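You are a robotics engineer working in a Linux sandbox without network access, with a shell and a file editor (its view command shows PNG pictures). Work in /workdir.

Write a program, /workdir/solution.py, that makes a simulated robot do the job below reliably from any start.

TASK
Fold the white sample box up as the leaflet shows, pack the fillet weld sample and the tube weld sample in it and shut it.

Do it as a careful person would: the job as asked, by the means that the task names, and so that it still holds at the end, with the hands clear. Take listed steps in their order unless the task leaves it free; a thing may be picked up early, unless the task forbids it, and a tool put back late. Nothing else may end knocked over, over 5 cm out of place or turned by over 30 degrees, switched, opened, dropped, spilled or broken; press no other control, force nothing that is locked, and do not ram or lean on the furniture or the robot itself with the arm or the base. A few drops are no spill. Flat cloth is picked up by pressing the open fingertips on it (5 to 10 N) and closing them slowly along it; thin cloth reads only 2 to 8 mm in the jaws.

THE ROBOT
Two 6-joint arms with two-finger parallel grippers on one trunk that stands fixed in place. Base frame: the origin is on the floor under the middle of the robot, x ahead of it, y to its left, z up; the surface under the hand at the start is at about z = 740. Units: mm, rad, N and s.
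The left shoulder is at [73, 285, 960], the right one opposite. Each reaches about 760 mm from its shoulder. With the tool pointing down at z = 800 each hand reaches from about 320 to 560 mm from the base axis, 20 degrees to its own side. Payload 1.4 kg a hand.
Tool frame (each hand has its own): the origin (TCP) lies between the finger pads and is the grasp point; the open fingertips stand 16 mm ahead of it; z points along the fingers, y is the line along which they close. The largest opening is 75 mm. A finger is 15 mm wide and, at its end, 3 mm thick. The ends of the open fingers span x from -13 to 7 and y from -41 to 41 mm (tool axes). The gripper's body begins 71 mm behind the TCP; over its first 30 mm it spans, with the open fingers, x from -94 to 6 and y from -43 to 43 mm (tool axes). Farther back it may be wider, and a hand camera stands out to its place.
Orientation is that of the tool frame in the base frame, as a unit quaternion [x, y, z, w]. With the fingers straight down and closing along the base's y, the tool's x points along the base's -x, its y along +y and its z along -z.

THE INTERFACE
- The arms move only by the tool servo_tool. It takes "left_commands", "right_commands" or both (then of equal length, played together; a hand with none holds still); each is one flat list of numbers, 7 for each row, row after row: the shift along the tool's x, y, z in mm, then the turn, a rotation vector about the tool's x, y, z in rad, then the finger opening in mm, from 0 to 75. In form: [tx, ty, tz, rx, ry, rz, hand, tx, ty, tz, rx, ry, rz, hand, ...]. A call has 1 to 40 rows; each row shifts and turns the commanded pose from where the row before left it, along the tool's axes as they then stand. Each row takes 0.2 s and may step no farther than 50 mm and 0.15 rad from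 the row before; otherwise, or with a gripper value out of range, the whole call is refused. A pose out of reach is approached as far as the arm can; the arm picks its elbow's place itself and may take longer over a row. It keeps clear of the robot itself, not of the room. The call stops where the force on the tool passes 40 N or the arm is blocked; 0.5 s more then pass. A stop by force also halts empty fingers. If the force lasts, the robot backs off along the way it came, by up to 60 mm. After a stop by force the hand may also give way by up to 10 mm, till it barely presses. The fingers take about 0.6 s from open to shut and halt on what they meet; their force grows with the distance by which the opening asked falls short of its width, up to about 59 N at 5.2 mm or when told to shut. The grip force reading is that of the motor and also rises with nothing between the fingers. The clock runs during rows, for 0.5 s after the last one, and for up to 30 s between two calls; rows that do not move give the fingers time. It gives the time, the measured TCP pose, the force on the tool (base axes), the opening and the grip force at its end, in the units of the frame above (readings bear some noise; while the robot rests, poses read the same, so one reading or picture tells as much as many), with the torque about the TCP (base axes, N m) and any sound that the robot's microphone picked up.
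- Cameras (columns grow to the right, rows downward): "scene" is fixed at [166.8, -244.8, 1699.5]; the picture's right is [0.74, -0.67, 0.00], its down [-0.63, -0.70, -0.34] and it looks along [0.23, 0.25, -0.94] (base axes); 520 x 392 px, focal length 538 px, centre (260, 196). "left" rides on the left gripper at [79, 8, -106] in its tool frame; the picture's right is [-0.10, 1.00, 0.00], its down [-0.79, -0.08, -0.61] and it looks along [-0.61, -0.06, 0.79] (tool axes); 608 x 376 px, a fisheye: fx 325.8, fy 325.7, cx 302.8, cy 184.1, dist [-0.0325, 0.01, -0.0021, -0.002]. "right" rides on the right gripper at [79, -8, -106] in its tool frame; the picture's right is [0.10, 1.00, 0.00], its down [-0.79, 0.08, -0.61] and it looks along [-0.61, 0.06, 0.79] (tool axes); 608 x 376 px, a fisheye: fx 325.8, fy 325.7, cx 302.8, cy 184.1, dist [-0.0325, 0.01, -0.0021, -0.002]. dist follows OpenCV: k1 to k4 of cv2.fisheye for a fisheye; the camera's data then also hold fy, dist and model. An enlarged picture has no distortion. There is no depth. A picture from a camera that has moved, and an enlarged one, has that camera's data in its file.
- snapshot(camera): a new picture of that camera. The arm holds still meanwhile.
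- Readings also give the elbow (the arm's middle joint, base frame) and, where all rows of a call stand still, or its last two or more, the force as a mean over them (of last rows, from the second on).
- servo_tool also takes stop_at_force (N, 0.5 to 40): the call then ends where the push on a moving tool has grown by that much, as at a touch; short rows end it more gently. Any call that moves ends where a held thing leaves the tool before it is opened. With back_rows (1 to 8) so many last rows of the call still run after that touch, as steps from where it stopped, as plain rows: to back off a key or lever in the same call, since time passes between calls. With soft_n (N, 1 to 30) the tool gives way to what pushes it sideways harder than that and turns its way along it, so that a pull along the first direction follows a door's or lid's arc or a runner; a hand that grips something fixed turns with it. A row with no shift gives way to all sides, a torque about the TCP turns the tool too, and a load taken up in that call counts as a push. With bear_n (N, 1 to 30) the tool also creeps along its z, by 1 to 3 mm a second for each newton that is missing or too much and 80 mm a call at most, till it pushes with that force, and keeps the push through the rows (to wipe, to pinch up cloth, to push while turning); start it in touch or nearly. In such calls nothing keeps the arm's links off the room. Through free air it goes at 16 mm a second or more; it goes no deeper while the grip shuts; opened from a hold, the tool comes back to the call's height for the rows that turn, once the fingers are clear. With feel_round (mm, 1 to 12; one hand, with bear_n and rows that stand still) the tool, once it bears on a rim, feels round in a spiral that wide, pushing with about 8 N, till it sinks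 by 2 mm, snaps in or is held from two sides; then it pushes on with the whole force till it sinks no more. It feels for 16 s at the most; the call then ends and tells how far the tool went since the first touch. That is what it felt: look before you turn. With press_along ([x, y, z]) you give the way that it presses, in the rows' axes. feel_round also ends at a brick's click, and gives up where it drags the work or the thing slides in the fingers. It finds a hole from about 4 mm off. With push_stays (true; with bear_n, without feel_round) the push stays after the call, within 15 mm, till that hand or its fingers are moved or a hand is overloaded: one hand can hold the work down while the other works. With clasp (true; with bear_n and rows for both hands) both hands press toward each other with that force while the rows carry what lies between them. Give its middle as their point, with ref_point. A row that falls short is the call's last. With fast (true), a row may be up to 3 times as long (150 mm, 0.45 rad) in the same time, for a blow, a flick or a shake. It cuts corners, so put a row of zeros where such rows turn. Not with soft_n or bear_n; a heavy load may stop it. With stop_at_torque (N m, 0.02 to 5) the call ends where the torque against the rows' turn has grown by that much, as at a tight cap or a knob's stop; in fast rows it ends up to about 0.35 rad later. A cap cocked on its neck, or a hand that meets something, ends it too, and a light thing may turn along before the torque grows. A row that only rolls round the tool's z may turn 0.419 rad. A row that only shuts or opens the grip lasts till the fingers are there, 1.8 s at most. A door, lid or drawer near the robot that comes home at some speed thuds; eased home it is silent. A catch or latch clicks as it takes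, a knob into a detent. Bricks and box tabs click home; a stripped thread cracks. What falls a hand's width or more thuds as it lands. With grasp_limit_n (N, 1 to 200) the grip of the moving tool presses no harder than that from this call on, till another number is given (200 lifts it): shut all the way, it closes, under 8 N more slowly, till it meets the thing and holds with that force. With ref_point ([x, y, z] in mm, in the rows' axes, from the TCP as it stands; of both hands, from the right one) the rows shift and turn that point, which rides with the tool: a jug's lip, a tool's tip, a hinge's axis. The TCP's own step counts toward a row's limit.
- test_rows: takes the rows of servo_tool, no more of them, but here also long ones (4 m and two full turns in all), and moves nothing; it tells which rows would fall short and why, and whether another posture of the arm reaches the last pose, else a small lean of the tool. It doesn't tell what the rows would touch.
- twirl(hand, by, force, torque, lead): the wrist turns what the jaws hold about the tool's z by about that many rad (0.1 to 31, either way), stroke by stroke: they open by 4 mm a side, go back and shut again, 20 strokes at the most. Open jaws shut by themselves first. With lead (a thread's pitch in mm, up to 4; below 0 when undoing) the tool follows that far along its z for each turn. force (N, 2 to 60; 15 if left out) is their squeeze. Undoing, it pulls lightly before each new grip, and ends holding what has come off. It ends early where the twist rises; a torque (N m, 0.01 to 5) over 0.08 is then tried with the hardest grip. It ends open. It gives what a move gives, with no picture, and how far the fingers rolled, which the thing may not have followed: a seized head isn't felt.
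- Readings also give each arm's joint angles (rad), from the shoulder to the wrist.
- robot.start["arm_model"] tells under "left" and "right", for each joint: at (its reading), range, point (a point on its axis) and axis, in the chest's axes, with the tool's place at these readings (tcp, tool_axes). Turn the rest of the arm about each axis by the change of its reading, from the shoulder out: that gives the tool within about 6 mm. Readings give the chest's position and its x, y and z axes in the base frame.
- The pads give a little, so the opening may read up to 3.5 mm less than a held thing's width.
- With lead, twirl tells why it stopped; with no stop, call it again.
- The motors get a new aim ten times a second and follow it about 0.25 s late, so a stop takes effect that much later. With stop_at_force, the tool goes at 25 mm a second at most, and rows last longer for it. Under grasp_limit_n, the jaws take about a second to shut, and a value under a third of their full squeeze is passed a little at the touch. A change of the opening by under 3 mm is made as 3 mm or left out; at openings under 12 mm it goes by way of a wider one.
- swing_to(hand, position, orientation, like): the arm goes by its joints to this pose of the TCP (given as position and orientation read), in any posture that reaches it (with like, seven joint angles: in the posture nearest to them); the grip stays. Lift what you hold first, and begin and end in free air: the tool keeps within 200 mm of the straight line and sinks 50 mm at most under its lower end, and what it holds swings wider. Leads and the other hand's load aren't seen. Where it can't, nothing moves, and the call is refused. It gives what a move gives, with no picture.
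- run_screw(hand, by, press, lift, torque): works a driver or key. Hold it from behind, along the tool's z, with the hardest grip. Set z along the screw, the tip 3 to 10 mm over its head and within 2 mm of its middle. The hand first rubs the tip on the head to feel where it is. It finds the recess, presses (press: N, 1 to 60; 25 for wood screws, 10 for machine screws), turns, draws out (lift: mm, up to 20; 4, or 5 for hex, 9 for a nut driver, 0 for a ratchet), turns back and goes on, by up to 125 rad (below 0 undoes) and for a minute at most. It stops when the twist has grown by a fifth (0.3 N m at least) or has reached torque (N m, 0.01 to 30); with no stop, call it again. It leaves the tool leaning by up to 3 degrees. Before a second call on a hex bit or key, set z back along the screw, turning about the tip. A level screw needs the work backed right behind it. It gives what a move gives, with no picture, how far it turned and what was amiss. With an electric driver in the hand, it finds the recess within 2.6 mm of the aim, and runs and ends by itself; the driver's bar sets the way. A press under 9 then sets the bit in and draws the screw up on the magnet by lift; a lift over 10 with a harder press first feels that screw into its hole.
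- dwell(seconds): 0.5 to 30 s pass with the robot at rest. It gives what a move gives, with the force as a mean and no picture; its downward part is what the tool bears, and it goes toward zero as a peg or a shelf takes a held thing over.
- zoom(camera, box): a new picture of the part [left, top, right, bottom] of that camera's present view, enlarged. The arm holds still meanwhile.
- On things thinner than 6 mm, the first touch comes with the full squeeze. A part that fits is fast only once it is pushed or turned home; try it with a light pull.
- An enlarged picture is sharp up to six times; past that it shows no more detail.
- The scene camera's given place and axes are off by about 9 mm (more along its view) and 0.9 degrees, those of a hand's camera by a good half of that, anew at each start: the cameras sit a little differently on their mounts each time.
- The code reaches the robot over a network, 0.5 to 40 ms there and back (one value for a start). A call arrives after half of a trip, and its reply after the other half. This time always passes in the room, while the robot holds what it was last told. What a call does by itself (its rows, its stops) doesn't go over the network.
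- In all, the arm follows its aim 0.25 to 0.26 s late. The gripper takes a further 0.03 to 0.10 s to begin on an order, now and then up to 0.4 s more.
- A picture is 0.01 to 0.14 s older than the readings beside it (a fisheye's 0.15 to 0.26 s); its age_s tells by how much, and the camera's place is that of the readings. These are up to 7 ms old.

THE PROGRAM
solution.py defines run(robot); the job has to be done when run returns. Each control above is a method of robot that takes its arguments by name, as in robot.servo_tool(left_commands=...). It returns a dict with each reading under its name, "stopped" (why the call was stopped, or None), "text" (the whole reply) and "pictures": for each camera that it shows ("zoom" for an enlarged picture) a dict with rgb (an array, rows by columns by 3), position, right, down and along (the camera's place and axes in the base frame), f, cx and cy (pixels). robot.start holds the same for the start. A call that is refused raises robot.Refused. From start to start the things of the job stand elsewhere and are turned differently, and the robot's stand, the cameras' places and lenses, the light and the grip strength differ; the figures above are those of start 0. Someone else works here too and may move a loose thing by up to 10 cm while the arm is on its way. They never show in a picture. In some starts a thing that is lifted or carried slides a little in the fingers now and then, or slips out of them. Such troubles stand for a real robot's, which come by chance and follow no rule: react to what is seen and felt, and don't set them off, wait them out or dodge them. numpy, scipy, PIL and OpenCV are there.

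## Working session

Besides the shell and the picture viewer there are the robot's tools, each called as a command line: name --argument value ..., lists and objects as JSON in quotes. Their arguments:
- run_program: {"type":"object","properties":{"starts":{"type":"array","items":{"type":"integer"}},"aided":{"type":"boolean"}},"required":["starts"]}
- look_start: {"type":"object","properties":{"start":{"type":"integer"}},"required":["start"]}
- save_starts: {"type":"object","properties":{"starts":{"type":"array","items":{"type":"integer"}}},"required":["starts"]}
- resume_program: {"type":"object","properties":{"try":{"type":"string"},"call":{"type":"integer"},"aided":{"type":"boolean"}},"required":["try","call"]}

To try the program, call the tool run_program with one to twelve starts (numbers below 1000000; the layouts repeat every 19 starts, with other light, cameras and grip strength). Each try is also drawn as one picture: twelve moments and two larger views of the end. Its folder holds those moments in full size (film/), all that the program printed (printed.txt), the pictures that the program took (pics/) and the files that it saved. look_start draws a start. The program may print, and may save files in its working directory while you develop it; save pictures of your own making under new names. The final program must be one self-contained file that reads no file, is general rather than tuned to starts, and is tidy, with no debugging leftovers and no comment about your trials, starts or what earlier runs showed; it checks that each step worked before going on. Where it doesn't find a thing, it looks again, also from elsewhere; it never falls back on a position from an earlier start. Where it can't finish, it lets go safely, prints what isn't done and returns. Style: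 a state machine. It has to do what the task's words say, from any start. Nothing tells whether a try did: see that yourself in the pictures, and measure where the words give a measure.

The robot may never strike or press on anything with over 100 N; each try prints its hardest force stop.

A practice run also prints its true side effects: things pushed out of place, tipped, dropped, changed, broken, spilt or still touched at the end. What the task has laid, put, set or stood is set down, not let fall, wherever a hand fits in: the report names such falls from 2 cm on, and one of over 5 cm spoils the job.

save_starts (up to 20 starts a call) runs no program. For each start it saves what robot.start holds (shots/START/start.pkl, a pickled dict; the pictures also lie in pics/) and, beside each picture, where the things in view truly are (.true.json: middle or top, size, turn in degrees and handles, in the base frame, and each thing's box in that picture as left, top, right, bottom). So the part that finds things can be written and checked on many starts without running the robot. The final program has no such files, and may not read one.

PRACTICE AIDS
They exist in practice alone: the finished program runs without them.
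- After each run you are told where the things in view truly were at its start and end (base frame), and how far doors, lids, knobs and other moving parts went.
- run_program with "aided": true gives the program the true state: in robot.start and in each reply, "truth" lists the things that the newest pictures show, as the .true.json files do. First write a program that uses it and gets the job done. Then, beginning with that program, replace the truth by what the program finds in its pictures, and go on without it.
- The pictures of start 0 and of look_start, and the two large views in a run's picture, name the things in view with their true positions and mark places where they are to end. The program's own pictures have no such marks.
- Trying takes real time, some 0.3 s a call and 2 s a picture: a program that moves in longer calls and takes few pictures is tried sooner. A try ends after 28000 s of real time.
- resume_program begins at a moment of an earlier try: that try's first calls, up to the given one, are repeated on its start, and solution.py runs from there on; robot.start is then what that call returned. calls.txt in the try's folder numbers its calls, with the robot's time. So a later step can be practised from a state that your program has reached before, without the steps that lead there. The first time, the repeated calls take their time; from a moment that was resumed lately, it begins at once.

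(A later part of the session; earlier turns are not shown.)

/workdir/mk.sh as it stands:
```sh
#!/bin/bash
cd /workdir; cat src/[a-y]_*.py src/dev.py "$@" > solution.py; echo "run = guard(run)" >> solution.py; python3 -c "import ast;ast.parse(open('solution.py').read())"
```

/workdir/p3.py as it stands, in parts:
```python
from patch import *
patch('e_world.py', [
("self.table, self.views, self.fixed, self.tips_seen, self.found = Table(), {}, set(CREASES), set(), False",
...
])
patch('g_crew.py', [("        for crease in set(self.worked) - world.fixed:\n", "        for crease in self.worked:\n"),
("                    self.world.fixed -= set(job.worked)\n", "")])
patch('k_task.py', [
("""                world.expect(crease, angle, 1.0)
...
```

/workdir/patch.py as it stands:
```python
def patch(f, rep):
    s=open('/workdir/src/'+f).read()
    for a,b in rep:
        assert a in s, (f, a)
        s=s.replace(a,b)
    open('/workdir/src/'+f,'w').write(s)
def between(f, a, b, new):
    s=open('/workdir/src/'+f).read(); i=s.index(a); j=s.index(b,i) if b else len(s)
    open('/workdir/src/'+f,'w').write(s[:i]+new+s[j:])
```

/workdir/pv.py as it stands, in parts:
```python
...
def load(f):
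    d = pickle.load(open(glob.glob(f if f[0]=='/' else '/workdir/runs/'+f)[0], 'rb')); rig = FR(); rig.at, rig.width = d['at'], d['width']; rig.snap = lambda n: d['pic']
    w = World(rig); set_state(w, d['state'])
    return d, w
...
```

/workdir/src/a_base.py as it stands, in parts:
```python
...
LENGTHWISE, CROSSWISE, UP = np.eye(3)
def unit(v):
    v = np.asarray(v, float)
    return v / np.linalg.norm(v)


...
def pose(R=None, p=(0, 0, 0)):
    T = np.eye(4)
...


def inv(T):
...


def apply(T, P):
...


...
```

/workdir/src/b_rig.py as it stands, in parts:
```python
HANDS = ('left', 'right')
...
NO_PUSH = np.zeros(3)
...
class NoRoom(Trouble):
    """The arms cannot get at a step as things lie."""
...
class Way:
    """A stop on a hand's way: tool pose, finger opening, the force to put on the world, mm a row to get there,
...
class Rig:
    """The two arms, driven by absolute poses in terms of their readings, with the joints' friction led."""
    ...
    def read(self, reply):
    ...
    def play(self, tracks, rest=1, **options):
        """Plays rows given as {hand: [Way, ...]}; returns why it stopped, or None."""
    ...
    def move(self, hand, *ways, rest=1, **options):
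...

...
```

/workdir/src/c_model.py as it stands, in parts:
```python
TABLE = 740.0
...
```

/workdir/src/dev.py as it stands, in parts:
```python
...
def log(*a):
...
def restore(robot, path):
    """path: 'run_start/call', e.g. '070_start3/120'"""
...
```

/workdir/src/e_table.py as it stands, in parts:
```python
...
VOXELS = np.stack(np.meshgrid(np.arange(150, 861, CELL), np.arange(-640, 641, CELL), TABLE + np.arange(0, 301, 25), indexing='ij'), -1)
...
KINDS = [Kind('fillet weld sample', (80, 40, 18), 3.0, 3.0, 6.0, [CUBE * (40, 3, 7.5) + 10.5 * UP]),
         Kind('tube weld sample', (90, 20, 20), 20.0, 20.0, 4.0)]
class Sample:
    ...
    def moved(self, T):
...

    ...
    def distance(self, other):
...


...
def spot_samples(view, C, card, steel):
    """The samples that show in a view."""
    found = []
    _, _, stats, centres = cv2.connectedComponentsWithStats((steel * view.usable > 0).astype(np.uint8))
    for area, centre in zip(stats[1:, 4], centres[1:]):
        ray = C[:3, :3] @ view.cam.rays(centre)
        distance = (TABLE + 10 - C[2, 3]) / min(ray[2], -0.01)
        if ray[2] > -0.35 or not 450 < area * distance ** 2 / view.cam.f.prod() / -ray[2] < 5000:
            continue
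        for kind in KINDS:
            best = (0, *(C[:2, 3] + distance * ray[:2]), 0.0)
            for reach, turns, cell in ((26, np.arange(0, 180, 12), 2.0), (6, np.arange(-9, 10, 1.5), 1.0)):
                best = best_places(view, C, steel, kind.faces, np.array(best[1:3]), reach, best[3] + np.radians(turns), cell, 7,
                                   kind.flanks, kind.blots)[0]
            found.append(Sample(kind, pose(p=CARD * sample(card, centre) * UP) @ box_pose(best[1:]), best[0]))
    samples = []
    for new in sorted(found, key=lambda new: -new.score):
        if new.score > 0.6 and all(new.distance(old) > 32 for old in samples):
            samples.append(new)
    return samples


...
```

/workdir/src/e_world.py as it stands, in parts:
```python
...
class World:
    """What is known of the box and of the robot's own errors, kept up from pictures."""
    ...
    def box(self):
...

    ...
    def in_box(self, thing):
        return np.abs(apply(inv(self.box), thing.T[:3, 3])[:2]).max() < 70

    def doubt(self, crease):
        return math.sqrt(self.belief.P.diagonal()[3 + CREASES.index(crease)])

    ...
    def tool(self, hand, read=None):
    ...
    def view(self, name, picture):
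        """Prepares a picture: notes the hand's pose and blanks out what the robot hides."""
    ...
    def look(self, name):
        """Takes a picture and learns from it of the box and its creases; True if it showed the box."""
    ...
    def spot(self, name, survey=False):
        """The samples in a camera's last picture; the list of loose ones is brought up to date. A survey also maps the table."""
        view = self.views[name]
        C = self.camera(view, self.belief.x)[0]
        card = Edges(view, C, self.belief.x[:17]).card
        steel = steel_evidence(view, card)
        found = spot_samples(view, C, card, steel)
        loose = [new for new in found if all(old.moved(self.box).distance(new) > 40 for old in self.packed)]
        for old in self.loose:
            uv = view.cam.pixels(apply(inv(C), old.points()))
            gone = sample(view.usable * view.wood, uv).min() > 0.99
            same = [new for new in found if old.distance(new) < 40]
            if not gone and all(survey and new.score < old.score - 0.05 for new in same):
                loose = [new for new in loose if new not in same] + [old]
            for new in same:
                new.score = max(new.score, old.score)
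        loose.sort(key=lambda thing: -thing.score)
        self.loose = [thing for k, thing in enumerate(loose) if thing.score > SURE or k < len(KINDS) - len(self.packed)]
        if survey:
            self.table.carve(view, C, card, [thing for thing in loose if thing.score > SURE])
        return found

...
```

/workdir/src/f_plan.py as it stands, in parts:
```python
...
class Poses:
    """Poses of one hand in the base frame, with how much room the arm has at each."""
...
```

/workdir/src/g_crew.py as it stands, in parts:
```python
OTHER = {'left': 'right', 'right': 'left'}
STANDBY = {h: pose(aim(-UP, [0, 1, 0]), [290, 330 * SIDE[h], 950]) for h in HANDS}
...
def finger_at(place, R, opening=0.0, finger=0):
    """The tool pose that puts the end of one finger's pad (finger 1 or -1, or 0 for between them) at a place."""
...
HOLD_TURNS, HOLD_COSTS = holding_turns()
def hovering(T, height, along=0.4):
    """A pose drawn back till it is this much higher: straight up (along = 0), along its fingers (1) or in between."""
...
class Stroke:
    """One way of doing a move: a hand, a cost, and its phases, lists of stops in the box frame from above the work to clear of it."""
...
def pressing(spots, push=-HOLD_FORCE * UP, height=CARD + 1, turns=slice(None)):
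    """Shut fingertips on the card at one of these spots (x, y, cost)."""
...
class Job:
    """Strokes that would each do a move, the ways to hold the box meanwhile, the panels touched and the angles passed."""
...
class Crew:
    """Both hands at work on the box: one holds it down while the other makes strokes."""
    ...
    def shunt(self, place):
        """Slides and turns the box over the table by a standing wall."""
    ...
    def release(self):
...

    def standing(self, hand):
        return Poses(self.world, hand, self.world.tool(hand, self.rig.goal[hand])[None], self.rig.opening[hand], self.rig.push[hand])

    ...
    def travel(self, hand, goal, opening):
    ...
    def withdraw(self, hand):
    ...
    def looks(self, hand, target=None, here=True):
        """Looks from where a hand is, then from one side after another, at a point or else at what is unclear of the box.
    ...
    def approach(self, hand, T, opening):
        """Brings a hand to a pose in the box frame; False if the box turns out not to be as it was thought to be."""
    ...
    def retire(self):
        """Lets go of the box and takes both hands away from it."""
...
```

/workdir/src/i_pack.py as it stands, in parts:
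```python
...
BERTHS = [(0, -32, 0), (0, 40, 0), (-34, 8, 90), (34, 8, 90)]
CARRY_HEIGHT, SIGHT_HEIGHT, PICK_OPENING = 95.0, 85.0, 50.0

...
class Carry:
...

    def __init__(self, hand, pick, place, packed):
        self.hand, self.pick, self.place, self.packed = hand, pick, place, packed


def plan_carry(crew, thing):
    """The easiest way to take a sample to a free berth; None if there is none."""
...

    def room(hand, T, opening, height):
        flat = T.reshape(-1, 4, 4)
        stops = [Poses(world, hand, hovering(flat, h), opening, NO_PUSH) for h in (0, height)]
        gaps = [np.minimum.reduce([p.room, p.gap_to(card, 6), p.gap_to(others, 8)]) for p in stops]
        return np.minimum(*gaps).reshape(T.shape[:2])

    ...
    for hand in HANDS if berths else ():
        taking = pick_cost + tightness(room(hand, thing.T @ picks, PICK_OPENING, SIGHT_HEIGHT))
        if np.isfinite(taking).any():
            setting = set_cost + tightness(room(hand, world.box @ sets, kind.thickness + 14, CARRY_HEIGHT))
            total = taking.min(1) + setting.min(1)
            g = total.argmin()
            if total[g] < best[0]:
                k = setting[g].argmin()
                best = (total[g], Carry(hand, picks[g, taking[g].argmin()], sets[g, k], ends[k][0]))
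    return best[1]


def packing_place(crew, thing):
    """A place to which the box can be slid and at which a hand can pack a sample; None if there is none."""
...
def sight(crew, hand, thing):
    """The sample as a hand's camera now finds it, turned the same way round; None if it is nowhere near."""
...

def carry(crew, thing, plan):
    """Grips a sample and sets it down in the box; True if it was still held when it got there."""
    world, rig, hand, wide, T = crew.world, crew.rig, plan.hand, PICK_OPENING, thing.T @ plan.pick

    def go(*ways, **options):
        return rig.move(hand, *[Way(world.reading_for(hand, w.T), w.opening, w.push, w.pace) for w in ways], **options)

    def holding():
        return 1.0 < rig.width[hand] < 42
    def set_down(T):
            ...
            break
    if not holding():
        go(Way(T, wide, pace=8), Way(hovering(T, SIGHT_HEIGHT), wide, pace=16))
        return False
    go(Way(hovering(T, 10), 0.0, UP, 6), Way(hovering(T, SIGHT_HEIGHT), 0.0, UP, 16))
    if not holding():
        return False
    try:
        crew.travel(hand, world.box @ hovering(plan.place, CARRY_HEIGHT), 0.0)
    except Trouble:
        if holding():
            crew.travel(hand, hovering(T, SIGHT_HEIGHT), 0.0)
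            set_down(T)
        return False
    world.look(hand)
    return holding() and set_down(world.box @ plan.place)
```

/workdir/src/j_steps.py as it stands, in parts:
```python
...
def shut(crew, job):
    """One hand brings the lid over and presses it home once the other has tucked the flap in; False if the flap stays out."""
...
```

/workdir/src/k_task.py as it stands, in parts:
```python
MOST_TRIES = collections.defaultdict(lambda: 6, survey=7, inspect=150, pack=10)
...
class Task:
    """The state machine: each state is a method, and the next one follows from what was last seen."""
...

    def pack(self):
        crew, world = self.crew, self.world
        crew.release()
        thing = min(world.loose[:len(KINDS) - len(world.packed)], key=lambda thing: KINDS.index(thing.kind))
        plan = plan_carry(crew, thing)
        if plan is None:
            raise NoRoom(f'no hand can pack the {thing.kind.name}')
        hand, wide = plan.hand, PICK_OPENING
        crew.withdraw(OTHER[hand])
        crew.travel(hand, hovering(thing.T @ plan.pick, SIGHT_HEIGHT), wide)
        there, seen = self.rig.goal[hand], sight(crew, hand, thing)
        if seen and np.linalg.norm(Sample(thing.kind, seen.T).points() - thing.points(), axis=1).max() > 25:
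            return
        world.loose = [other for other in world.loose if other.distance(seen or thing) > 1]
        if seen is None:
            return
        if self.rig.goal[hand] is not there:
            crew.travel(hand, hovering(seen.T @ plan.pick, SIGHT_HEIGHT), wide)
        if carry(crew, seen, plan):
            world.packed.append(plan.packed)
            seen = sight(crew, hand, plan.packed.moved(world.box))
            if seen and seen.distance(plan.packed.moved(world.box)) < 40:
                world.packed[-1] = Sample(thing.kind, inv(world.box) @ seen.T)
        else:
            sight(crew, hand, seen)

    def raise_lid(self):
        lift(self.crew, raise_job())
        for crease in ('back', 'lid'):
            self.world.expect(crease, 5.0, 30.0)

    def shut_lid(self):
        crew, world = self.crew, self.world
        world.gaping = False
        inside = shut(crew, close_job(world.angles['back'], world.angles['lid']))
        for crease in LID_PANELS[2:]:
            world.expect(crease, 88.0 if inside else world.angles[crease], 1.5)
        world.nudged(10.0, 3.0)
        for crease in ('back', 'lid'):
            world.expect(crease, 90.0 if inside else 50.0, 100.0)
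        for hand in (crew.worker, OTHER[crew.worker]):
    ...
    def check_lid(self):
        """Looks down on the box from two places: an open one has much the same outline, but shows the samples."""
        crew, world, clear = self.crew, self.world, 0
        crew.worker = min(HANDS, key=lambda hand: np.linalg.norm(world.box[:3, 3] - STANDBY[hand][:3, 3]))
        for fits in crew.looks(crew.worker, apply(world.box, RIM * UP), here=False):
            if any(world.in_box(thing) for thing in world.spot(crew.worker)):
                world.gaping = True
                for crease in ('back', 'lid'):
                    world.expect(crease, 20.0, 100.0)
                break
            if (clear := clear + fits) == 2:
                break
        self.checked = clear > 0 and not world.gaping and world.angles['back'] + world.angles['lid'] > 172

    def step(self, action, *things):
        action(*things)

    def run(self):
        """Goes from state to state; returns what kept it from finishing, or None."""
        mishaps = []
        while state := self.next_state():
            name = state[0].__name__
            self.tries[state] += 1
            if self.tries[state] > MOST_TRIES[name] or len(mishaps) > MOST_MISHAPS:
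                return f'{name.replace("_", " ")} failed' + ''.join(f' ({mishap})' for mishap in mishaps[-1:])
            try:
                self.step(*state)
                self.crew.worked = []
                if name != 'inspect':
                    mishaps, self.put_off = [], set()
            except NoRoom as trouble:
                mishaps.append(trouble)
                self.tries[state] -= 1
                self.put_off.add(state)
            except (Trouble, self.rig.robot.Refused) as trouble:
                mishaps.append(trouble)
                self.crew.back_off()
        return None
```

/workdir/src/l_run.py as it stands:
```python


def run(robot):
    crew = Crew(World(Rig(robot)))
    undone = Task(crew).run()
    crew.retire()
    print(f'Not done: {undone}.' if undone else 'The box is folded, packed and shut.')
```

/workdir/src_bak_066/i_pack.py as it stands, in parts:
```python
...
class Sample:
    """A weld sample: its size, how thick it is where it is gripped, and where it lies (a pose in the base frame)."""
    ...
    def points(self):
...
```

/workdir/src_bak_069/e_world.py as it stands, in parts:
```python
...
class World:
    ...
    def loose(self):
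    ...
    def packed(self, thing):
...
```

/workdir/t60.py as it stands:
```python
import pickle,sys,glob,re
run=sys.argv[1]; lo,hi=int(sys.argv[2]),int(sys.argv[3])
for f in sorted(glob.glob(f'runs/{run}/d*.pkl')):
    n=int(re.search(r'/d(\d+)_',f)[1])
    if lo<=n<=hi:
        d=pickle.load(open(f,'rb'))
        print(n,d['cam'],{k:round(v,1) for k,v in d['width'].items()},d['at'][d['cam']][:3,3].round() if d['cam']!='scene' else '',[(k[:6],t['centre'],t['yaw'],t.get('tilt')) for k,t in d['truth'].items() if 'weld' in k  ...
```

```bash
cd /workdir && cat > p5.py <<'E'
from patch import *
between('k_task.py', '    def pack(self):', '    def raise_lid(self):', '''    def pack(self):
        crew, world = self.crew, self.world
        crew.release()
        thing = min(world.loose[:len(KINDS) - len(world.packed)], key=lambda thing: KINDS.index(thing.kind))
        plan = plan_carry(crew, thing)
        if world.in_box(thing) and (plan is None or world.stowed(thing)):
            self.count_in(thing)
        elif plan:
            self.fetch(thing, plan)
        elif (place := packing_place(crew, thing)) is not None:
            crew.shunt(place)
        else:
            raise NoRoom(f'no hand can pack the {thing.kind.name}')

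    def count_in(self, thing):
        """Makes sure of a sample that has slipped from the fingers into the box."""
        world = self.world
        seen = sight(self.crew, self.crew.nearer_hand(), thing)
        if seen in world.loose and world.in_box(seen):
            world.packed.append(seen.moved(inv(world.box)))
        world.loose = [other for other in world.loose if not world.in_box(other)]

    def fetch(self, thing, plan):
        crew, world, hand = self.crew, self.world, plan.hand
        crew.withdraw(OTHER[hand])
        crew.travel(hand, hovering(thing.T @ plan.pick, SIGHT_HEIGHT), PICK_OPENING)
        there, seen = self.rig.goal[hand], sight(crew, hand, thing)
        if seen and np.linalg.norm(Sample(thing.kind, seen.T).points() - thing.points(), axis=1).max() > 25:
            return
        world.loose = [other for other in world.loose if other.distance(seen or thing) > 1]
        if seen is None:
            return
        if self.rig.goal[hand] is not there:
            crew.travel(hand, hovering(seen.T @ plan.pick, SIGHT_HEIGHT), PICK_OPENING)
        if carry(crew, seen, plan):
            world.packed.append(Sample(seen.kind, plan.berth))
            lying = sight(crew, hand, world.packed[-1].moved(world.box))
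            if lying and lying.distance(world.packed[-1].moved(world.box)) < 40:
                world.packed[-1].T = inv(world.box) @ lying.T
        else:
            sight(crew, hand, Sample(seen.kind, pose(p=world.tool(hand)[:3, 3] * [1, 1, 0] + TABLE * UP)))

''')
patch('k_task.py', [
("""        crew.worker = min(HANDS, key=lambda hand: np.linalg.norm(world.box[:3, 3] - STANDBY[hand][:3, 3]))
""", """        crew.worker = crew.nearer_hand()
"""),
("except (Trouble, self.rig.robot.Refused) as trouble:", "except (Trouble, self.rig.robot.Refused, ValueError) as trouble:"),
("    def step(self, action, *things):", '''    def undone(self):
        parts = (('folding the box', self.locked), ('packing the samples', len(self.world.packed) == len(KINDS)), ('shutting the lid', self.checked))
        return [part for part, done in parts if not done]

    def step(self, action, *things):'''),
])
patch('g_crew.py', [('    def standing(self, hand):', '''    def nearer_hand(self):
        return min(HANDS, key=lambda hand: np.linalg.norm(self.world.box[:3, 3] - STANDBY[hand][:3, 3]))

    def standing(self, hand):''')])
patch('i_pack.py', [
("""    def __init__(self, hand, pick, place, packed):
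        self.hand, self.pick, self.place, self.packed = hand, pick, place, packed""", """    def __init__(self, hand, pick, place, berth):
        self.hand, self.pick, self.place, self.berth = hand, pick, place, berth"""),
("sets[g, k], ends[k][0]))", "sets[g, k], ends[k][0].T))"),
])
patch('e_world.py', [
("""    def doubt(self, crease):""", '''    def stowed(self, thing):
        """Whether a sample lies in the box and out of the way of the lid's wings and flap."""
        return np.all(np.abs(apply(inv(self.box), thing.points())[:, :2] - [0, 8]) < [64, 70])

    def doubt(self, crease):'''),
("""        loose = [new for new in found if all(old.moved(self.box).distance(new) > 40 for old in self.packed)]
""", """        loose = [new for new in found if all(old.moved(self.box).distance(new) > 32 and not (old.kind is new.kind and self.in_box(new))
                                             for old in self.packed)]
"""),
])
open('src/l_run.py','w').write('''

def run(robot):
    task = Task(Crew(World(Rig(robot))))
    try:
        hindrance = task.run()
    finally:
        task.crew.retire()
    print(f'Not done: {", ".join(task.undone())}; {hindrance}.' if hindrance else 'The box is folded, packed and shut.')
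''')
E
python3 p5.py; cat > exp21.py <<'E'


def run(robot):
    task, c, w, rig = restore(robot, '101_start28/447')
    # emulate a slip: open the fingers at a given part of the carrying travel
    follow = Crew.follow; done = []
    def fol(self, hand, rows):
        if not done and 1 < rig.width[hand] < 30 and rows[0].opening == 0:
            done.append(1); k = int(len(rows) * PART)
            follow(self, hand, rows[:k]); rig.move(hand, Way(rig.goal[hand], 40.0), Way(rig.goal[hand], 0.0), rest=3); log('DROP at', apply(inv(w.box), w.tool(hand)[:3, 3]))
            rows = rows[k:] or rows[-1:]
        follow(self, hand, rows)
    Crew.follow = fol
    due = task.due
    task.due = lambda: due() if len(w.packed) < 2 else []
    why = task.run()
    log('END', why, [(s.kind.name, s.T[:2, 3]) for s in w.packed])
PART = 0.95
E
./mk.sh exp21.py
```

```text
(no output)
```

resume_program --try "runs/101_start28" --call 447 --aided true

```text
start 28: the program ran to its end; ended at 835 s after 0 calls; force stops 0; side effects: none; picture: runs/103_start28/film.png
truly, at the start (base frame, mm): white sample box middle [389.0, 110.0, 741.0], turned -13.0 degrees; fillet weld sample middle [457.0, -309.0, 749.0], turned 82.0 degrees; white sample box inside top [389.0, 112.0, 743.0], turned -13.0 degrees; tube weld sample middle [314.0, -231.0, 751.0], turned -67.0 degrees; large ball finial middle [396.0, 570.0, 766.0], turned -90.0 degrees; white sample box lid flap middle [462.0, 419.0, 741.0], turned to 0.0 degrees (shut 90.0, open 0.0); white sample box left lid wing middle [348.0, 346.0, 741.0], turned to 0.0 degrees (shut 90.0, open 0.0); small ball finial middle [466.0, 570.0, 760.0], turned -90.0 degrees; large ball finial middle [396.0, 640.0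, 766.0], turned -90.0 degrees; white sample box lid middle [439.0, 321.0, 741.0], turned to 0.0 degrees (shut 90.0, open 0.0); white sample box inner wall middle [348.0, -60.0, 741.0], turned to -0.0 degrees (shut 90.0, open 0.0); small ball finial middle [466.0, 640.0, 760.0], turned -90.0 degrees; white sample box wall top middle [356.0, -29.0, 741.0], turned to -0.0 degrees (shut 90.0, open 0.0); small ball finial middle [531.0, 605.0, 760.0], turned -90.0 degrees; white sample box right lid wing middle [531.0, 302.0, 741.0], turned to 0.0 degrees (shut 90.0, open 0.0); white sample box left back ear middle [311.0, 239.0, 741.0], turned to 0.0 degrees (shut 90.0, open 0.0)
truly, at the end (base frame, mm): white sample box middle [369.0, 32.0, 741.0], turned 1.0 degrees; fillet weld sample middle [334.0, 39.0, 752.0], turned -88.0 degrees; white sample box inside top [369.0, 34.0, 743.0], turned 1.0 degrees; tube weld sample middle [314.0, -231.0, 751.0], turned -67.0 degrees; white sample box left side middle [292.0, 30.0, 771.0], turned to 88.8 degrees (shut 90.0, open 0.0); white sample box left back ear middle [320.0, 108.0, 771.0], turned to 92.7 degrees (shut 90.0, open 0.0); white sample box wall top middle [371.0, -46.0, 800.0], turned to 83.1 degrees (shut 90.0, open 0.0); white sample box left front ear middle [323.0, -47.0, 771.0], turned to 89.6 degrees (shut 90.0, open 0.0); white sample box inner wall middle [371.0, -43.0, 772.0], turned to 96.2 degrees (shut 90.0, open 0.0); white sample box right back ear middle [415.0, 113.0, 771.0], turned to 86.4 degrees (shut 90.0, open 0.0); white sample box front wall middle [371.0, -50.0, 771.0], turned to 89.6 degrees (shut 90.0, open 0.0); white sample box back wall middle [367.0, 143.0, 741.0], turned to 0.0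 degrees (shut 90.0, open 0.0); white sample box right side middle [446.0, 34.0, 771.0], turned to 89.4 degrees (shut 90.0, open 0.0); white sample box right front ear middle [418.0, -45.0, 771.0], turned to 89.6 degrees (shut 90.0, open 0.0); white sample box lid flap middle [362.0, 349.0, 742.0], turned to 0.0 degrees (shut 90.0, open 0.0); white sample box left lid wing middle [270.0, 250.0, 742.0], turned to 0.3 degrees (shut 90.0, open 0.0)
truly, parts that move: white sample box lid flap turns from 90 (shut) to 0 (open) degrees: 0 at the start, 0 to 0 on the way, 0 at the end; white sample box left lid wing turns from 90 (shut) to 0 (open) degrees: 0 at the start, 0 to 0.3 on the way, 0.3 at the end; white sample box lid turns from 90 (shut) to 0 (open) degrees: 0 at the start, 0 to 0.7 on the way, -0 at the end; white sample box inner wall turns from 90 (shut) to 0 (open) degrees: -0 at the start, -0 to 112.8 on the way, 96.2 at the end; white sample box wall top turns from 90 (shut) to 0 (open) degrees: -0 at the start, -0 to 90.8 on the way, 83.1 at the end; white sample box right lid wing turns from 90 (shut) to 0 (open) degrees: 0 at the start, 0 to 0.1 on the way, 0.1 at the end; white sample box left back ear turns from 90 (shut) to 0 (open) degrees: 0 at the start, -31.9 to 172 on the way, 92.7 at the end; white sample box back wall turns from 90 (shut) to 0 (open) degrees: -0 at the start, -0.9 to 0.8 on the way, 0 at the end
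```

```bash
cd /workdir && cat runs/103_start28/log.txt
```

```text
Traceback (most recent call last):
  File "solution.py", line 2763, in run
    try: f(robot)
         ~^^^^^^^
  File "solution.py", line 2837, in run
    why = task.run()
  File "solution.py", line 2630, in run
    self.step(*state)
    ~~~~~~~~~^^^^^^^^
  File "solution.py", line 2789, in _step
    ckpt(self); log('STATE', self.rig.robot.n, 't%d cpu%d' % (self.rig.robot.t, _time.process_time()), *key_of((action, *things)))
    ~~~~^^^^^^
  File "solution.py", line 2737, in ckpt
    pickle.dump(d, open('ck_%s.pkl' % (name or rig.robot.n), 'wb'))
    ~~~~~~~~~~~^^^^^^^^^^^^^^^^^^^^^^^^^^^^^^^^^^^^^^^^^^^^^^^^^^^^
AttributeError: Can't get local object 'run.<locals>.<lambda>'
```

```bash
cd /workdir && python3 - <<'E'
s=open('exp21.py').read()
s=s.replace("""    due = task.due
    task.due = lambda: due() if len(w.packed) < 2 else []
""","""    due = Task.due
    Task.due = lambda t: due(t) if len(w.packed) < 2 else []
""")
open('exp21.py','w').write(s)
E
./mk.sh exp21.py
```

```text
(no output)
```

resume_program --try "runs/101_start28" --call 447 --aided true

```text
start 28: the program ran to its end; ended at 959 s after 98 calls; force stops 0; side effects: sb tube was dropped, not set down; tube weld sample was let fall 9 cm into its place; picture: runs/104_start28/film.png
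truly, at the start (base frame, mm): white sample box middle [389.0, 110.0, 741.0], turned -13.0 degrees; fillet weld sample middle [457.0, -309.0, 749.0], turned 82.0 degrees; white sample box inside top [389.0, 112.0, 743.0], turned -13.0 degrees; tube weld sample middle [314.0, -231.0, 751.0], turned -67.0 degrees; large ball finial middle [396.0, 570.0, 766.0], turned -90.0 degrees; white sample box lid flap middle [462.0, 419.0, 741.0], turned to 0.0 degrees (shut 90.0, open 0.0); white sample box left lid wing middle [348.0, 346.0, 741.0], turned to 0.0 degrees (shut 90.0, open 0.0); small ball finial middle [466.0, 570.0, 760.0], turned -90.0 degrees; large ball finial middle [396.0, 640.0, 766.0], turned -90.0 degrees; white sample box lid middle [439.0, 321.0, 741.0], turned to 0.0 degrees (shut 90.0, open 0.0); white sample box inner wall middle [348.0, -60.0, 741.0], turned to -0.0 degrees (shut 90.0, open 0.0); small ball finial middle [466.0, 640.0, 760.0], turned -90.0 degrees; white sample box wall top middle [356.0, -29.0, 741.0], turned to -0.0 degrees (shut 90.0, open 0.0); small ball finial middle [531.0, 605.0, 760.0], turned -90.0 degrees; white sample box right lid wing middle [531.0, 302.0, 741.0], turned to 0.0 degrees (shut 90.0, open 0.0); white sample box left back ear middle [311.0, 239.0, 741.0], turned to 0.0 degrees (shut 90.0, open 0.0)
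truly, at the end (base frame, mm): white sample box middle [336.0, 51.0, 741.0], turned 2.0 degrees; fillet weld sample middle [301.0, 63.0, 752.0], turned -89.0 degrees; white sample box inside top [336.0, 53.0, 743.0], turned 2.0 degrees; tube weld sample middle [400.0, 27.0, 754.0], turned -88.0 degrees; white sample box right side middle [412.0, 54.0, 771.0], turned to 91.3 degrees (shut 90.0, open 0.0); white sample box wall top middle [339.0, -27.0, 800.0], turned to 83.1 degrees (shut 90.0, open 0.0); white sample box inner wall middle [339.0, -23.0, 772.0], turned to 96.2 degrees (shut 90.0, open 0.0); white sample box front wall middle [339.0, -31.0, 771.0], turned to 89.6 degrees (shut 90.0, open 0.0); white sample box right back ear middle [379.0, 133.0, 770.0], turned to 86.4 degrees (shut 90.0, open 0.0); white sample box left front ear middle [291.0, -29.0, 771.0], turned to 89.7 degrees (shut 90.0, open 0.0); white sample box left side middle [259.0, 48.0, 771.0], turned to 88.8 degrees (shut 90.0, open 0.0); white sample box left back ear middle [285.0, 126.0, 771.0], turned to 92.5 degrees (shut 90.0, open 0.0); white sample box back wall middle [332.0, 162.0, 741.0], turned to 0.0 degrees (shut 90.0, open 0.0); white sample box lid flap middle [324.0, 368.0, 742.0], turned to -0.0 degrees (shut 90.0, open 0.0); white sample box lid middle [328.0, 267.0, 742.0], turned to 0.0 degrees (shut 90.0, open 0.0); white sample box left lid wing middle [233.0, 267.0, 742.0], turned to 1.3 degrees (shut 90.0, open 0.0)
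truly, parts that move: white sample box lid flap turns from 90 (shut) to 0 (open) degrees: 0 at the start, 0 to 0 on the way, -0 at the end; white sample box left lid wing turns from 90 (shut) to 0 (open) degrees: 0 at the start, 0 to 1.3 on the way, 1.3 at the end; white sample box lid turns from 90 (shut) to 0 (open) degrees: 0 at the start, -0.8 to 1 on the way, 0 at the end; white sample box inner wall turns from 90 (shut) to 0 (open) degrees: -0 at the start, -0 to 96.2 on the way, 96.2 at the end; white sample box wall top turns from 90 (shut) to 0 (open) degrees: -0 at the start, -0 to 83.1 on the way, 83.1 at the end; white sample box right lid wing turns from 90 (shut) to 0 (open) degrees: 0 at the start, 0 to 0.1 on the way, 0.1 at the end; white sample box left back ear turns from 90 (shut) to 0 (open) degrees: 0 at the start, 0 to 92.7 on the way, 92.5 at the end; white sample box left side turns from 90 (shut) to 0 (open) degrees: 88.8 at the start, 88.8 to 88.8 on the way, 88.8 at the end
```

```bash
cd /workdir && cat runs/104_start28/log.txt | cut -c1-220
```

```text
STATE 447 t0 cpu0 pack
  look 450 r 0.46/43 err [-4  1  1] T+3 
  look   spot  tub/tub [-1  1] 1 | loose 1
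   !! call 461 servo_tool None :: heard: thud
DROP at [ 30.8 -24.1 121.2]
  look 463 r 0.95/123 err [-5  1  1] T+3 
  look 464 r 0.95/123 err [-5  1  1] T+3 
  look   spot  fil/fil [-6  2] 1 | loose 0
STATE 464 t857 cpu2 survey
  look 467 s 0.95/45 err [-6  2  1] T+3 
  look   spot  tub/fil [-743 -403] 1 | loose 1
  look 470 l 0.92/287 err [-6  2  1] T+3 
  look   spot  tub/fil [-16 720] 6 tub/tub [-6 -2] 2 tub/fil [-90 716] 2 | loose 1
  look 473 l 0.91/305 err [-6  2  1] T+3 
  look   spot  tub/tub [-8  0] 1 fil/fil [-7  0] 1 | loose 1
  look 476 l 0.92/74 err [-6  2  1] T+3 
  look   spot  tub/tub [-5 -1] -2 | loose 1
  look 479 l 0.90/174 err [-7  1  1] T+3 
  look 480 s 0.97/67 err [-7  1  1] T+3 
  look   spot  tub/fil [-742 -404] 1 | loose 1
  look 485 r 0.69/118 err [-7  2  1] T+3 
  look 488 r 0.84/249 err [-7  2  1] T+3 
  look   spot  fil/fil [-8  3] 1 tub/tub [-8 11] -0 | loose 1
  look 491 r 0.84/49 err [-7  2  1] T+3 
  look 494 r 0.98/156 err [-6  2  1] T+3 
  look 495 s 0.97/41 err [-6  2  1] T+3 
  look   spot  tub/fil [-741 -402] 2 | loose 1
STATE 497 t890 cpu7 pack
 TROUBLE 497 no hand can pack the tube weld sample
STATE 497 t890 cpu12 survey
  look 498 s 0.97/41 err [-6  2  1] T+3 
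  look   spot  tub/fil [-741 -404] 1 tub/tub [ 195 -812] 18 | loose 1
  look 501 l 0.92/287 err [-7  2  1] T+3 
  look   spot  tub/tub [-6 -1] 1 tub/fil [-16 719] 6 tub/fil [-91 717] 2 | loose 1
  look 504 l 0.91/304 err [-7  2  1] T+3 
  look   spot  tub/tub [-8  2] -0 fil/fil [-8  1] 1 | loose 1
  look 507 l 0.92/82 err [-7  2  1] T+3 
  look   spot  tub/tub [-5 -1] -0 | loose 1
  look 510 l 0.92/168 err [-7  2  1] T+3 
  look 511 s 0.98/67 err [-7  2  1] T+3 
  look   spot  tub/tub [ 195 -816] 16 | loose 1
  look 516 r 0.69/114 err [-7  2  1] T+3 
  look 519 r 0.86/250 err [-7  2  1] T+3 
  look   spot  fil/fil [-8  3] 1 tub/tub [-7  9] -2 | loose 1
  look 522 r 0.84/49 err [-7  2  1] T+3 
  look 525 r 0.98/153 err [-7  2  1] T+3 
  look 526 s 0.97/42 err [-7  2  1] T+3 
  look   spot  tub/fil [-740 -403] 1 | loose 1
STATE 528 t924 cpu17 pack
  look 531 r 0.77/161 err [-7  2  1] T+3 
  look   spot  fil/fil [-9  5] 2 tub/tub [-8 15] -2 | loose 1
  look 542 r FAIL err [32 -9 -1] T+3 
  look 545 r 0.73/168 err [-7 18  1] T+3 
  look   spot  fil/fil [-6  7] 2 tub/tub [-5  9] 1 | loose 0
END None [('fillet weld sample', array([-34.,   8.])), ('tube weld sample', array([34.,  8.]))]
```

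```bash
cd /workdir && python3 t60.py 104_start28 463 545 | cut -c1-250 | grep -E "^(464|473|531|542|545)"; ls runs/104_start28/pics | grep -E "png" | tail -40 | tr '\n' ' '; python3 - <<'E'
import pickle,cv2,numpy as np
ims=[pickle.load(open(f'/workdir/runs/104_start28/{n}.pkl','rb'))['pic']['rgb'] for n in ('d464_right','d531_right','d542_right','d545_right')]
cv2.imwrite('/workdir/tmp/a.png',np.vstack([np.hstack(ims[:2]),np.hstack(ims[2:])])[...,::-1])
E
```

```text
464 right {'left': 0.0, 'right': 0.0} [396.  34. 857.] [('white ', [370.0, 32.0, 741.0], 1.0, 0), ('fillet', [335.0, 39.0, 752.0], -88.0, 0), ('tube w', [434.0, 8.0, 754.0], -88.0, 179)]
473 left {'left': 74.8, 'right': 0.0} [328. 119. 983.] [('white ', [370.0, 32.0, 741.0], 1.0, 0), ('fillet', [335.0, 39.0, 752.0], -88.0, 0), ('tube w', [434.0, 8.0, 754.0], -88.0, 179)]
531 right {'left': 74.8, 'right': 50.0} [434.  -5. 847.] [('white ', [370.0, 32.0, 741.0], 1.0, 0), ('fillet', [335.0, 39.0, 752.0], -88.0, 0), ('tube w', [434.0, 8.0, 754.0], -88.0, 179)]
542 right {'left': 74.8, 'right': 23.2} [392.  26. 847.] [('white ', [331.0, 43.0, 812.0], 3.0, 12), ('fillet', [295.0, 53.0, 815.0], -88.0, 12), ('tube w', [393.0, 19.0, 838.0], -88.0, 171)]
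545 right {'left': 74.8, 'right': 38.6} [396.  26. 857.] [('white ', [336.0, 51.0, 741.0], 2.0, 0), ('fillet', [301.0, 63.0, 752.0], -89.0, 0), ('tube w', [400.0, 27.0, 754.0], -88.0, 179)]
497_right.png 500_right.png 513_right.png 514_right.png 517_scene.png 520_left.png 523_left.png 526_left.png 529_left.png 530_scene.png 535_right.png 538_right.png 541_right.png 544_right.png 545_scene.png 548_scene.png 551_left.png 554_left.png 557_left.png 560_left.png 561_scene.png 566_right.png 569_right.png 572_right.png 575_right.png 576_scene.png 581_right.png 592_right.png 595_right.png 
```

View /workdir/tmp/a.png

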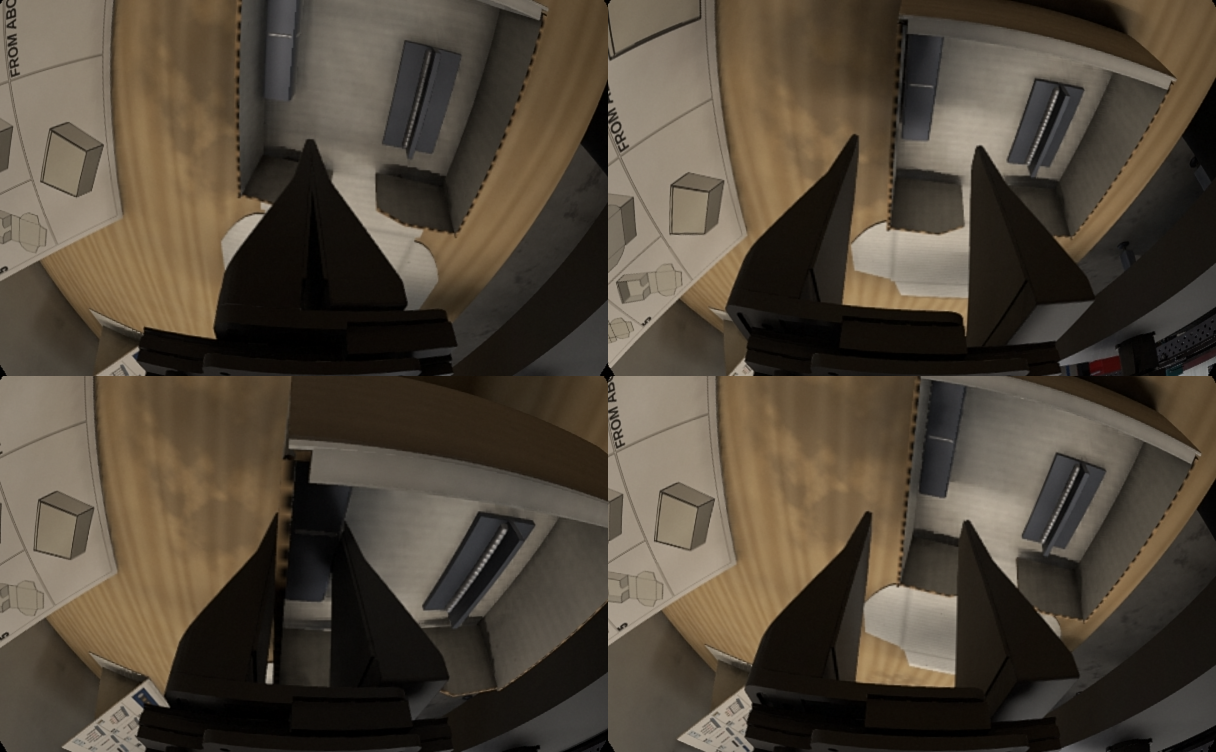

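```bash
cd /workdir && cat > p5.py <<'E'
from patch import *
between('k_task.py', '    def pack(self):', '    def fetch(self', '''    def pack(self):
        crew, world = self.crew, self.world
        crew.release()
        thing = min(world.loose[:len(KINDS) - len(world.packed)], key=lambda thing: KINDS.index(thing.kind))
        if world.in_box(thing):
            self.stow(thing)
        elif plan := plan_carry(crew, thing):
            self.fetch(thing, plan)
        elif (place := packing_place(crew, thing)) is not None:
            crew.shunt(place)
        else:
            raise NoRoom(f'no hand can pack the {thing.kind.name}')

    def stow(self, thing):
        """Makes sure of a sample that has slipped from the fingers into the box, and slides it clear of the walls."""
        crew, world = self.crew, self.world
        seen = sight(crew, crew.nearer_hand(), thing)
        world.loose = [other for other in world.loose if not world.in_box(other)]
        if seen and world.in_box(seen) and not world.counted(seen):
            inside = seen.moved(inv(world.box))
            if np.linalg.norm(crowding(inside)) < 1 or self.tries[self.pack,] == MOST_TRIES['pack']:
                world.packed.append(inside)
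            else:
                play(crew, slide_job(inside))
                crew.release()
                seek(crew, crew.worker, world.box[:3, 3])

''')
patch('k_task.py', [("            sight(crew, hand, Sample(seen.kind, pose(p=world.tool(hand)[:3, 3] * [1, 1, 0] + TABLE * UP)))\n",
"            seek(crew, hand, world.tool(hand)[:3, 3] * [1, 1, 0] + TABLE * UP)\n")])
between('e_world.py', '    def stowed(self', '    def doubt(self', '''    def counted(self, thing):
        """Whether a sample that was seen is one of those that count as packed."""
        return any(old.moved(self.box).distance(thing) < 32 or (old.kind is thing.kind and self.in_box(thing)) for old in self.packed)

''')
patch('e_world.py', [("""        loose = [new for new in found if all(old.moved(self.box).distance(new) > 32 and not (old.kind is new.kind and self.in_box(new))
                                             for old in self.packed)]
""", "        loose = [new for new in found if not self.counted(new)]\n"),
("thing.T[:3, 3])[:2]).max() < 70", "thing.T[:3, 3])[:2]).max() < 77")])
patch('e_table.py', [("""        if ray[2] > -0.35 or not 450 < area * distance ** 2 / view.cam.f.prod() / -ray[2] < 5000:
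            continue
        for kind in KINDS:
            best = (0, *(C[:2, 3] + distance * ray[:2]), 0.0)
""", """        place = C[:2, 3] + distance * ray[:2]
        mapped = np.all((place > VOXELS[0, 0, 0, :2]) & (place < VOXELS[-1, -1, 0, :2]))
        if ray[2] > -0.35 or not mapped or not 450 < area * distance ** 2 / view.cam.f.prod() / -ray[2] < 5000:
            continue
        for kind in KINDS:
            best = (0, *place, 0.0)
""")])
patch('i_pack.py', [
("""    def room(hand, T, opening, height):
        flat = T.reshape(-1, 4, 4)
        stops = [Poses(world, hand, hovering(flat, h), opening, NO_PUSH) for h in (0, height)]
""", """    def room(hand, T, opening, height):
        flat = T.reshape(-1, 4, 4)
        stops = [Poses(world, hand, hovering(flat, h), wide, NO_PUSH) for h, wide in ((0, kind.thickness), (0, opening), (height, opening))]
"""),
("return np.minimum(*gaps).reshape(T.shape[:2])", "return np.minimum.reduce(gaps).reshape(T.shape[:2])"),
("def carry(crew, thing, plan):", '''def seek(crew, hand, place):
    """Looks round a place till a sample shows that is still to be packed."""
    for _ in crew.looks(hand, place):
        if any(new in crew.world.loose and new.score > 0.7 for new in crew.world.spot(hand)):
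            return


def crowding(thing):
    """The shift that takes a sample, given in the box frame, out of the way of the lid's wings and flap."""
    points = thing.points()
    return np.maximum(STOWAGE[0] - points.min(0), 0) + np.minimum(STOWAGE[1] - points.max(0), 0)


def slide_job(thing):
    """Shut fingertips press on a sample in the box and drag it away from the walls."""
    strokes, top, shift = [], apply(thing.T, thing.kind.size * UP), crowding(thing)
    shift, heading = shift + 10 * np.sign(shift), unit(shift)
    for hand, (R, cost) in itertools.product(HANDS, zip(HOLD_TURNS[HOLD_COSTS < 3], HOLD_COSTS)):
        def way(place, down=0.0, along=0.0, pace=5.0):
            return Way(finger_at(place, R), 0.0, along * heading - down * UP, pace)

        ways = [way(top + 70 * UP), way(top + 8 * UP, pace=14), way(top, 7), way(top, 7, 3), way(top + shift, 7, 4), way(top + shift, 7, 4)]
        strokes.append(Stroke(hand, cost, ways + [way(top + shift), way(top + shift + 70 * UP, pace=14)]))
    return Job(strokes, pressing([(x, y, 0.0) for x in (-35, 0, 35) for y in (130, 180)]), ['back'])


def carry(crew, thing, plan):'''),
("CARRY_HEIGHT, SIGHT_HEIGHT", "STOWAGE = np.array([(-64, -62, 0), (64, 76, 60)])\nCARRY_HEIGHT, SIGHT_HEIGHT"),
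("""    try:
        crew.travel(hand, world.box @ hovering(plan.place, CARRY_HEIGHT), 0.0)
    except Trouble:
        if holding():
            crew.travel(hand, hovering(T, SIGHT_HEIGHT), 0.0)
            set_down(T)
        return False
    world.look(hand)
    return holding() and set_down(world.box @ plan.place)""",
"""    with contextlib.suppress(Trouble):
        for _ in range(3):
            if crew.approach(hand, hovering(plan.place, CARRY_HEIGHT), 0.0):
                return holding() and set_down(world.box @ plan.place)
    if holding():
        crew.travel(hand, hovering(T, SIGHT_HEIGHT), 0.0)
        set_down(T)
    return False"""),
])
E
python3 p5.py; ./mk.sh exp21.py
```

```text
(no output)
```

resume_program --try "runs/101_start28" --call 447 --aided true

```text
start 28: the program ran to its end; ended at 990 s after 128 calls; force stops 0; side effects: sb tube was dropped, not set down; tube weld sample was let fall 9 cm into its place; picture: runs/105_start28/film.png
truly, at the start (base frame, mm): white sample box middle [389.0, 110.0, 741.0], turned -13.0 degrees; fillet weld sample middle [457.0, -309.0, 749.0], turned 82.0 degrees; white sample box inside top [389.0, 112.0, 743.0], turned -13.0 degrees; tube weld sample middle [314.0, -231.0, 751.0], turned -67.0 degrees; large ball finial middle [396.0, 570.0, 766.0], turned -90.0 degrees; white sample box lid flap middle [462.0, 419.0, 741.0], turned to 0.0 degrees (shut 90.0, open 0.0); white sample box left lid wing middle [348.0, 346.0, 741.0], turned to 0.0 degrees (shut 90.0, open 0.0); small ball finial middle [466.0, 570.0, 760.0], turned -90.0 degrees; large ball finial middle [396.0, 640.0, 766.0], turned -90.0 degrees; white sample box lid middle [439.0, 321.0, 741.0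], turned to 0.0 degrees (shut 90.0, open 0.0); white sample box inner wall middle [348.0, -60.0, 741.0], turned to -0.0 degrees (shut 90.0, open 0.0); small ball finial middle [466.0, 640.0, 760.0], turned -90.0 degrees; white sample box wall top middle [356.0, -29.0, 741.0], turned to -0.0 degrees (shut 90.0, open 0.0); small ball finial middle [531.0, 605.0, 760.0], turned -90.0 degrees; white sample box right lid wing middle [531.0, 302.0, 741.0], turned to 0.0 degrees (shut 90.0, open 0.0); white sample box left back ear middle [311.0, 239.0, 741.0], turned to 0.0 degrees (shut 90.0, open 0.0)
truly, at the end (base frame, mm): white sample box middle [369.0, 32.0, 741.0], turned 1.0 degrees; fillet weld sample middle [334.0, 39.0, 752.0], turned -88.0 degrees; white sample box inside top [369.0, 34.0, 743.0], turned 1.0 degrees; tube weld sample middle [418.0, 35.0, 754.0], turned -88.0 degrees; white sample box lid flap middle [362.0, 349.0, 742.0], turned to 0.0 degrees (shut 90.0, open 0.0); white sample box left lid wing middle [270.0, 250.0, 742.0], turned to 0.3 degrees (shut 90.0, open 0.0); white sample box lid middle [365.0, 248.0, 741.0], turned to 0.0 degrees (shut 90.0, open 0.0); white sample box right lid wing middle [459.0, 254.0, 742.0], turned to 0.1 degrees (shut 90.0, open 0.0); white sample box left back ear middle [320.0, 108.0, 771.0], turned to 92.7 degrees (shut 90.0, open 0.0); white sample box back wall middle [367.0, 143.0, 741.0], turned to 0.0 degrees (shut 90.0, open 0.0); white sample box right back ear middle [415.0, 113.0, 771.0], turned to 86.4 degrees (shut 90.0, open 0.0); large ball finial middle [396.0, 570.0, 766.0], turned -90.0 degrees; white sample box wall top middle [371.0, -46.0, 800.0], turned to 83.1 degrees (shut 90.0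, open 0.0); white sample box front wall middle [371.0, -50.0, 771.0], turned to 89.6 degrees (shut 90.0, open 0.0); small ball finial middle [466.0, 570.0, 760.0], turned -90.0 degrees; white sample box left side middle [292.0, 30.0, 771.0], turned to 88.8 degrees (shut 90.0, open 0.0)
truly, parts that move: white sample box lid flap turns from 90 (shut) to 0 (open) degrees: 0 at the start, 0 to 0 on the way, 0 at the end; white sample box left lid wing turns from 90 (shut) to 0 (open) degrees: 0 at the start, 0 to 0.3 on the way, 0.3 at the end; white sample box lid turns from 90 (shut) to 0 (open) degrees: 0 at the start, 0 to 0.2 on the way, 0 at the end; white sample box inner wall turns from 90 (shut) to 0 (open) degrees: -0 at the start, -0 to 96.2 on the way, 96.2 at the end; white sample box wall top turns from 90 (shut) to 0 (open) degrees: -0 at the start, -0 to 83.1 on the way, 83.1 at the end; white sample box right lid wing turns from 90 (shut) to 0 (open) degrees: 0 at the start, 0 to 0.1 on the way, 0.1 at the end; white sample box left back ear turns from 90 (shut) to 0 (open) degrees: 0 at the start, 0 to 92.7 on the way, 92.7 at the end; white sample box left side turns from 90 (shut) to 0 (open) degrees: 88.8 at the start, 88.8 to 88.8 on the way, 88.8 at the end
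```

```bash
cd /workdir && cat runs/105_start28/log.txt | cut -c1-220; python3 t60.py 105_start28 463 645 | cut -c1-250 | awk '{print $1,$(NF-9),$(NF-8),$(NF-7),$(NF-6),$(NF-4),$(NF-3),$(NF-2),$(NF-1),$NF}' | uniq -f1
```

```text
STATE 447 t0 cpu0 pack
  look 450 r FAIL err [-4  1  1] T+3 
  look   spot  tub/tub [-1 -1] -0 | loose 1
   !! call 461 servo_tool None :: heard: thud
DROP at [ 29.2 -26.2 119.5]
  look 463 r 0.95/122 err [-4  1  1] T+3 
  look 464 r 0.96/122 err [-4  1  1] T+3 
  look   spot  fil/fil [-5  2] 1 | loose 0
  look 467 r 0.94/152 err [-4  1  1] T+3 
  look   spot  tub/tub [-4  4] 0 | loose 1
  look 470 r 0.92/145 err [-4  1  1] T+3 
  look   spot  fil/fil [-6  3] 1 | loose 1
  look 473 r 0.86/263 err [-5  1  1] T+3 
STATE 473 t866 cpu4 pack
  look 474 l 0.89/283 err [-5  1  1] T+3 
  look   spot  tub/tub [-4 -2] 0 | loose 1
  look 477 l 0.90/150 err [-5  1  1] T+3 
  look 480 l 0.90/152 err [-5  1  1] T+3 
STATE 480 t879 cpu6 survey
  look 485 s 0.97/45 err [-6  1  1] T+3 
  look 488 l 0.92/286 err [-6  1  1] T+3 
  look   spot  tub/tub [-5 -1] 2 | loose 1
  look 491 l 0.91/307 err [-6  1  1] T+3 
  look   spot  tub/tub [-7  1] 0 fil/fil [-7 -1] -2 | loose 1
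  look 494 l 0.92/79 err [-6  1  1] T+3 
  look   spot  tub/tub [-4 -1] -1 | loose 1
  look 497 l 0.86/204 err [-6  1  1] T+3 
  look 498 s 0.97/67 err [-6  1  1] T+3 
  look 503 r 0.70/114 err [-6  1  1] T+3 
  look 506 r 0.88/251 err [-6  1  1] T+3 
  look   spot  fil/fil [-7  2] 1 | loose 1
  look 509 r 0.81/50 err [-6  1  1] T+3 
  look 512 r 0.97/159 err [-6  1  1] T+3 
  look 513 s 0.97/42 err [-6  1  1] T+3 
STATE 515 t916 cpu10 pack
  look 516 l 0.92/306 err [-6  2  1] T+3 
  look   spot  tub/tub [-5 -2] 2 | loose 1
  look 519 l 0.86/224 err [-6  1  1] T+3 
  look 524 r 0.79/126 err [-6  5  1] T+3 
 job 525 r z[  3   0 -10] x[  0 -10   0] hold [-35 130] z[  2  -3 -10] 
  look 530 r 0.67/100 err [-5  4  1] T+3 
  look 533 r 0.96/173 err [-6  3  1] T+3 
  look 536 r 0.94/248 err [-6  2  1] T+3 
  look   spot  fil/tub [10 -4] -2 | loose 0
  look 539 r 0.88/187 err [-6  2  1] T+3 
STATE 539 t955 cpu16 survey
  look 544 s 0.97/45 err [-6  2  1] T+3 
  look 547 l 0.91/291 err [-6  2  1] T+3 
  look   spot  tub/tub [-7  0] 1 | loose 1
  look 550 l 0.90/306 err [-6  2  1] T+3 
  look   spot  tub/tub [-7  1] 1 fil/fil [-6  1] 1 | loose 1
  look 553 l 0.92/82 err [-6  2  1] T+3 
  look 556 l 0.87/189 err [-6  2  1] T+3 
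  look 557 s 0.97/67 err [-6  2  1] T+3 
  look 562 r 0.69/117 err [-6  2  1] T+3 
  look   spot  tub/tub [-7 12] -0 | loose 1
  look 565 r 0.87/252 err [-6  2  1] T+3 
  look   spot  tub/tub [-7  3] 1 fil/fil [-6  3] 1 | loose 1
  look 568 r 0.81/50 err [-6  2  1] T+3 
  look 571 r 0.98/153 err [-6  2  1] T+3 
  look 572 s 0.97/42 err [-6  2  1] T+3 
STATE 574 t990 cpu20 pack
  look 575 l 0.92/306 err [-6  2  1] T+3 
  look   spot  tub/tub [-6  0] 2 | loose 1
END None [('fillet weld sample', array([-34.,   8.])), ('tube weld sample', array([48.7, -1.5]))]
463 752.0], -88.0, 0), ('tube [433.0, 8.0, 754.0], -89.0, 179)]
530 752.0], -88.0, 0), ('tube [418.0, 35.0, 754.0], -88.0, 179)]
```

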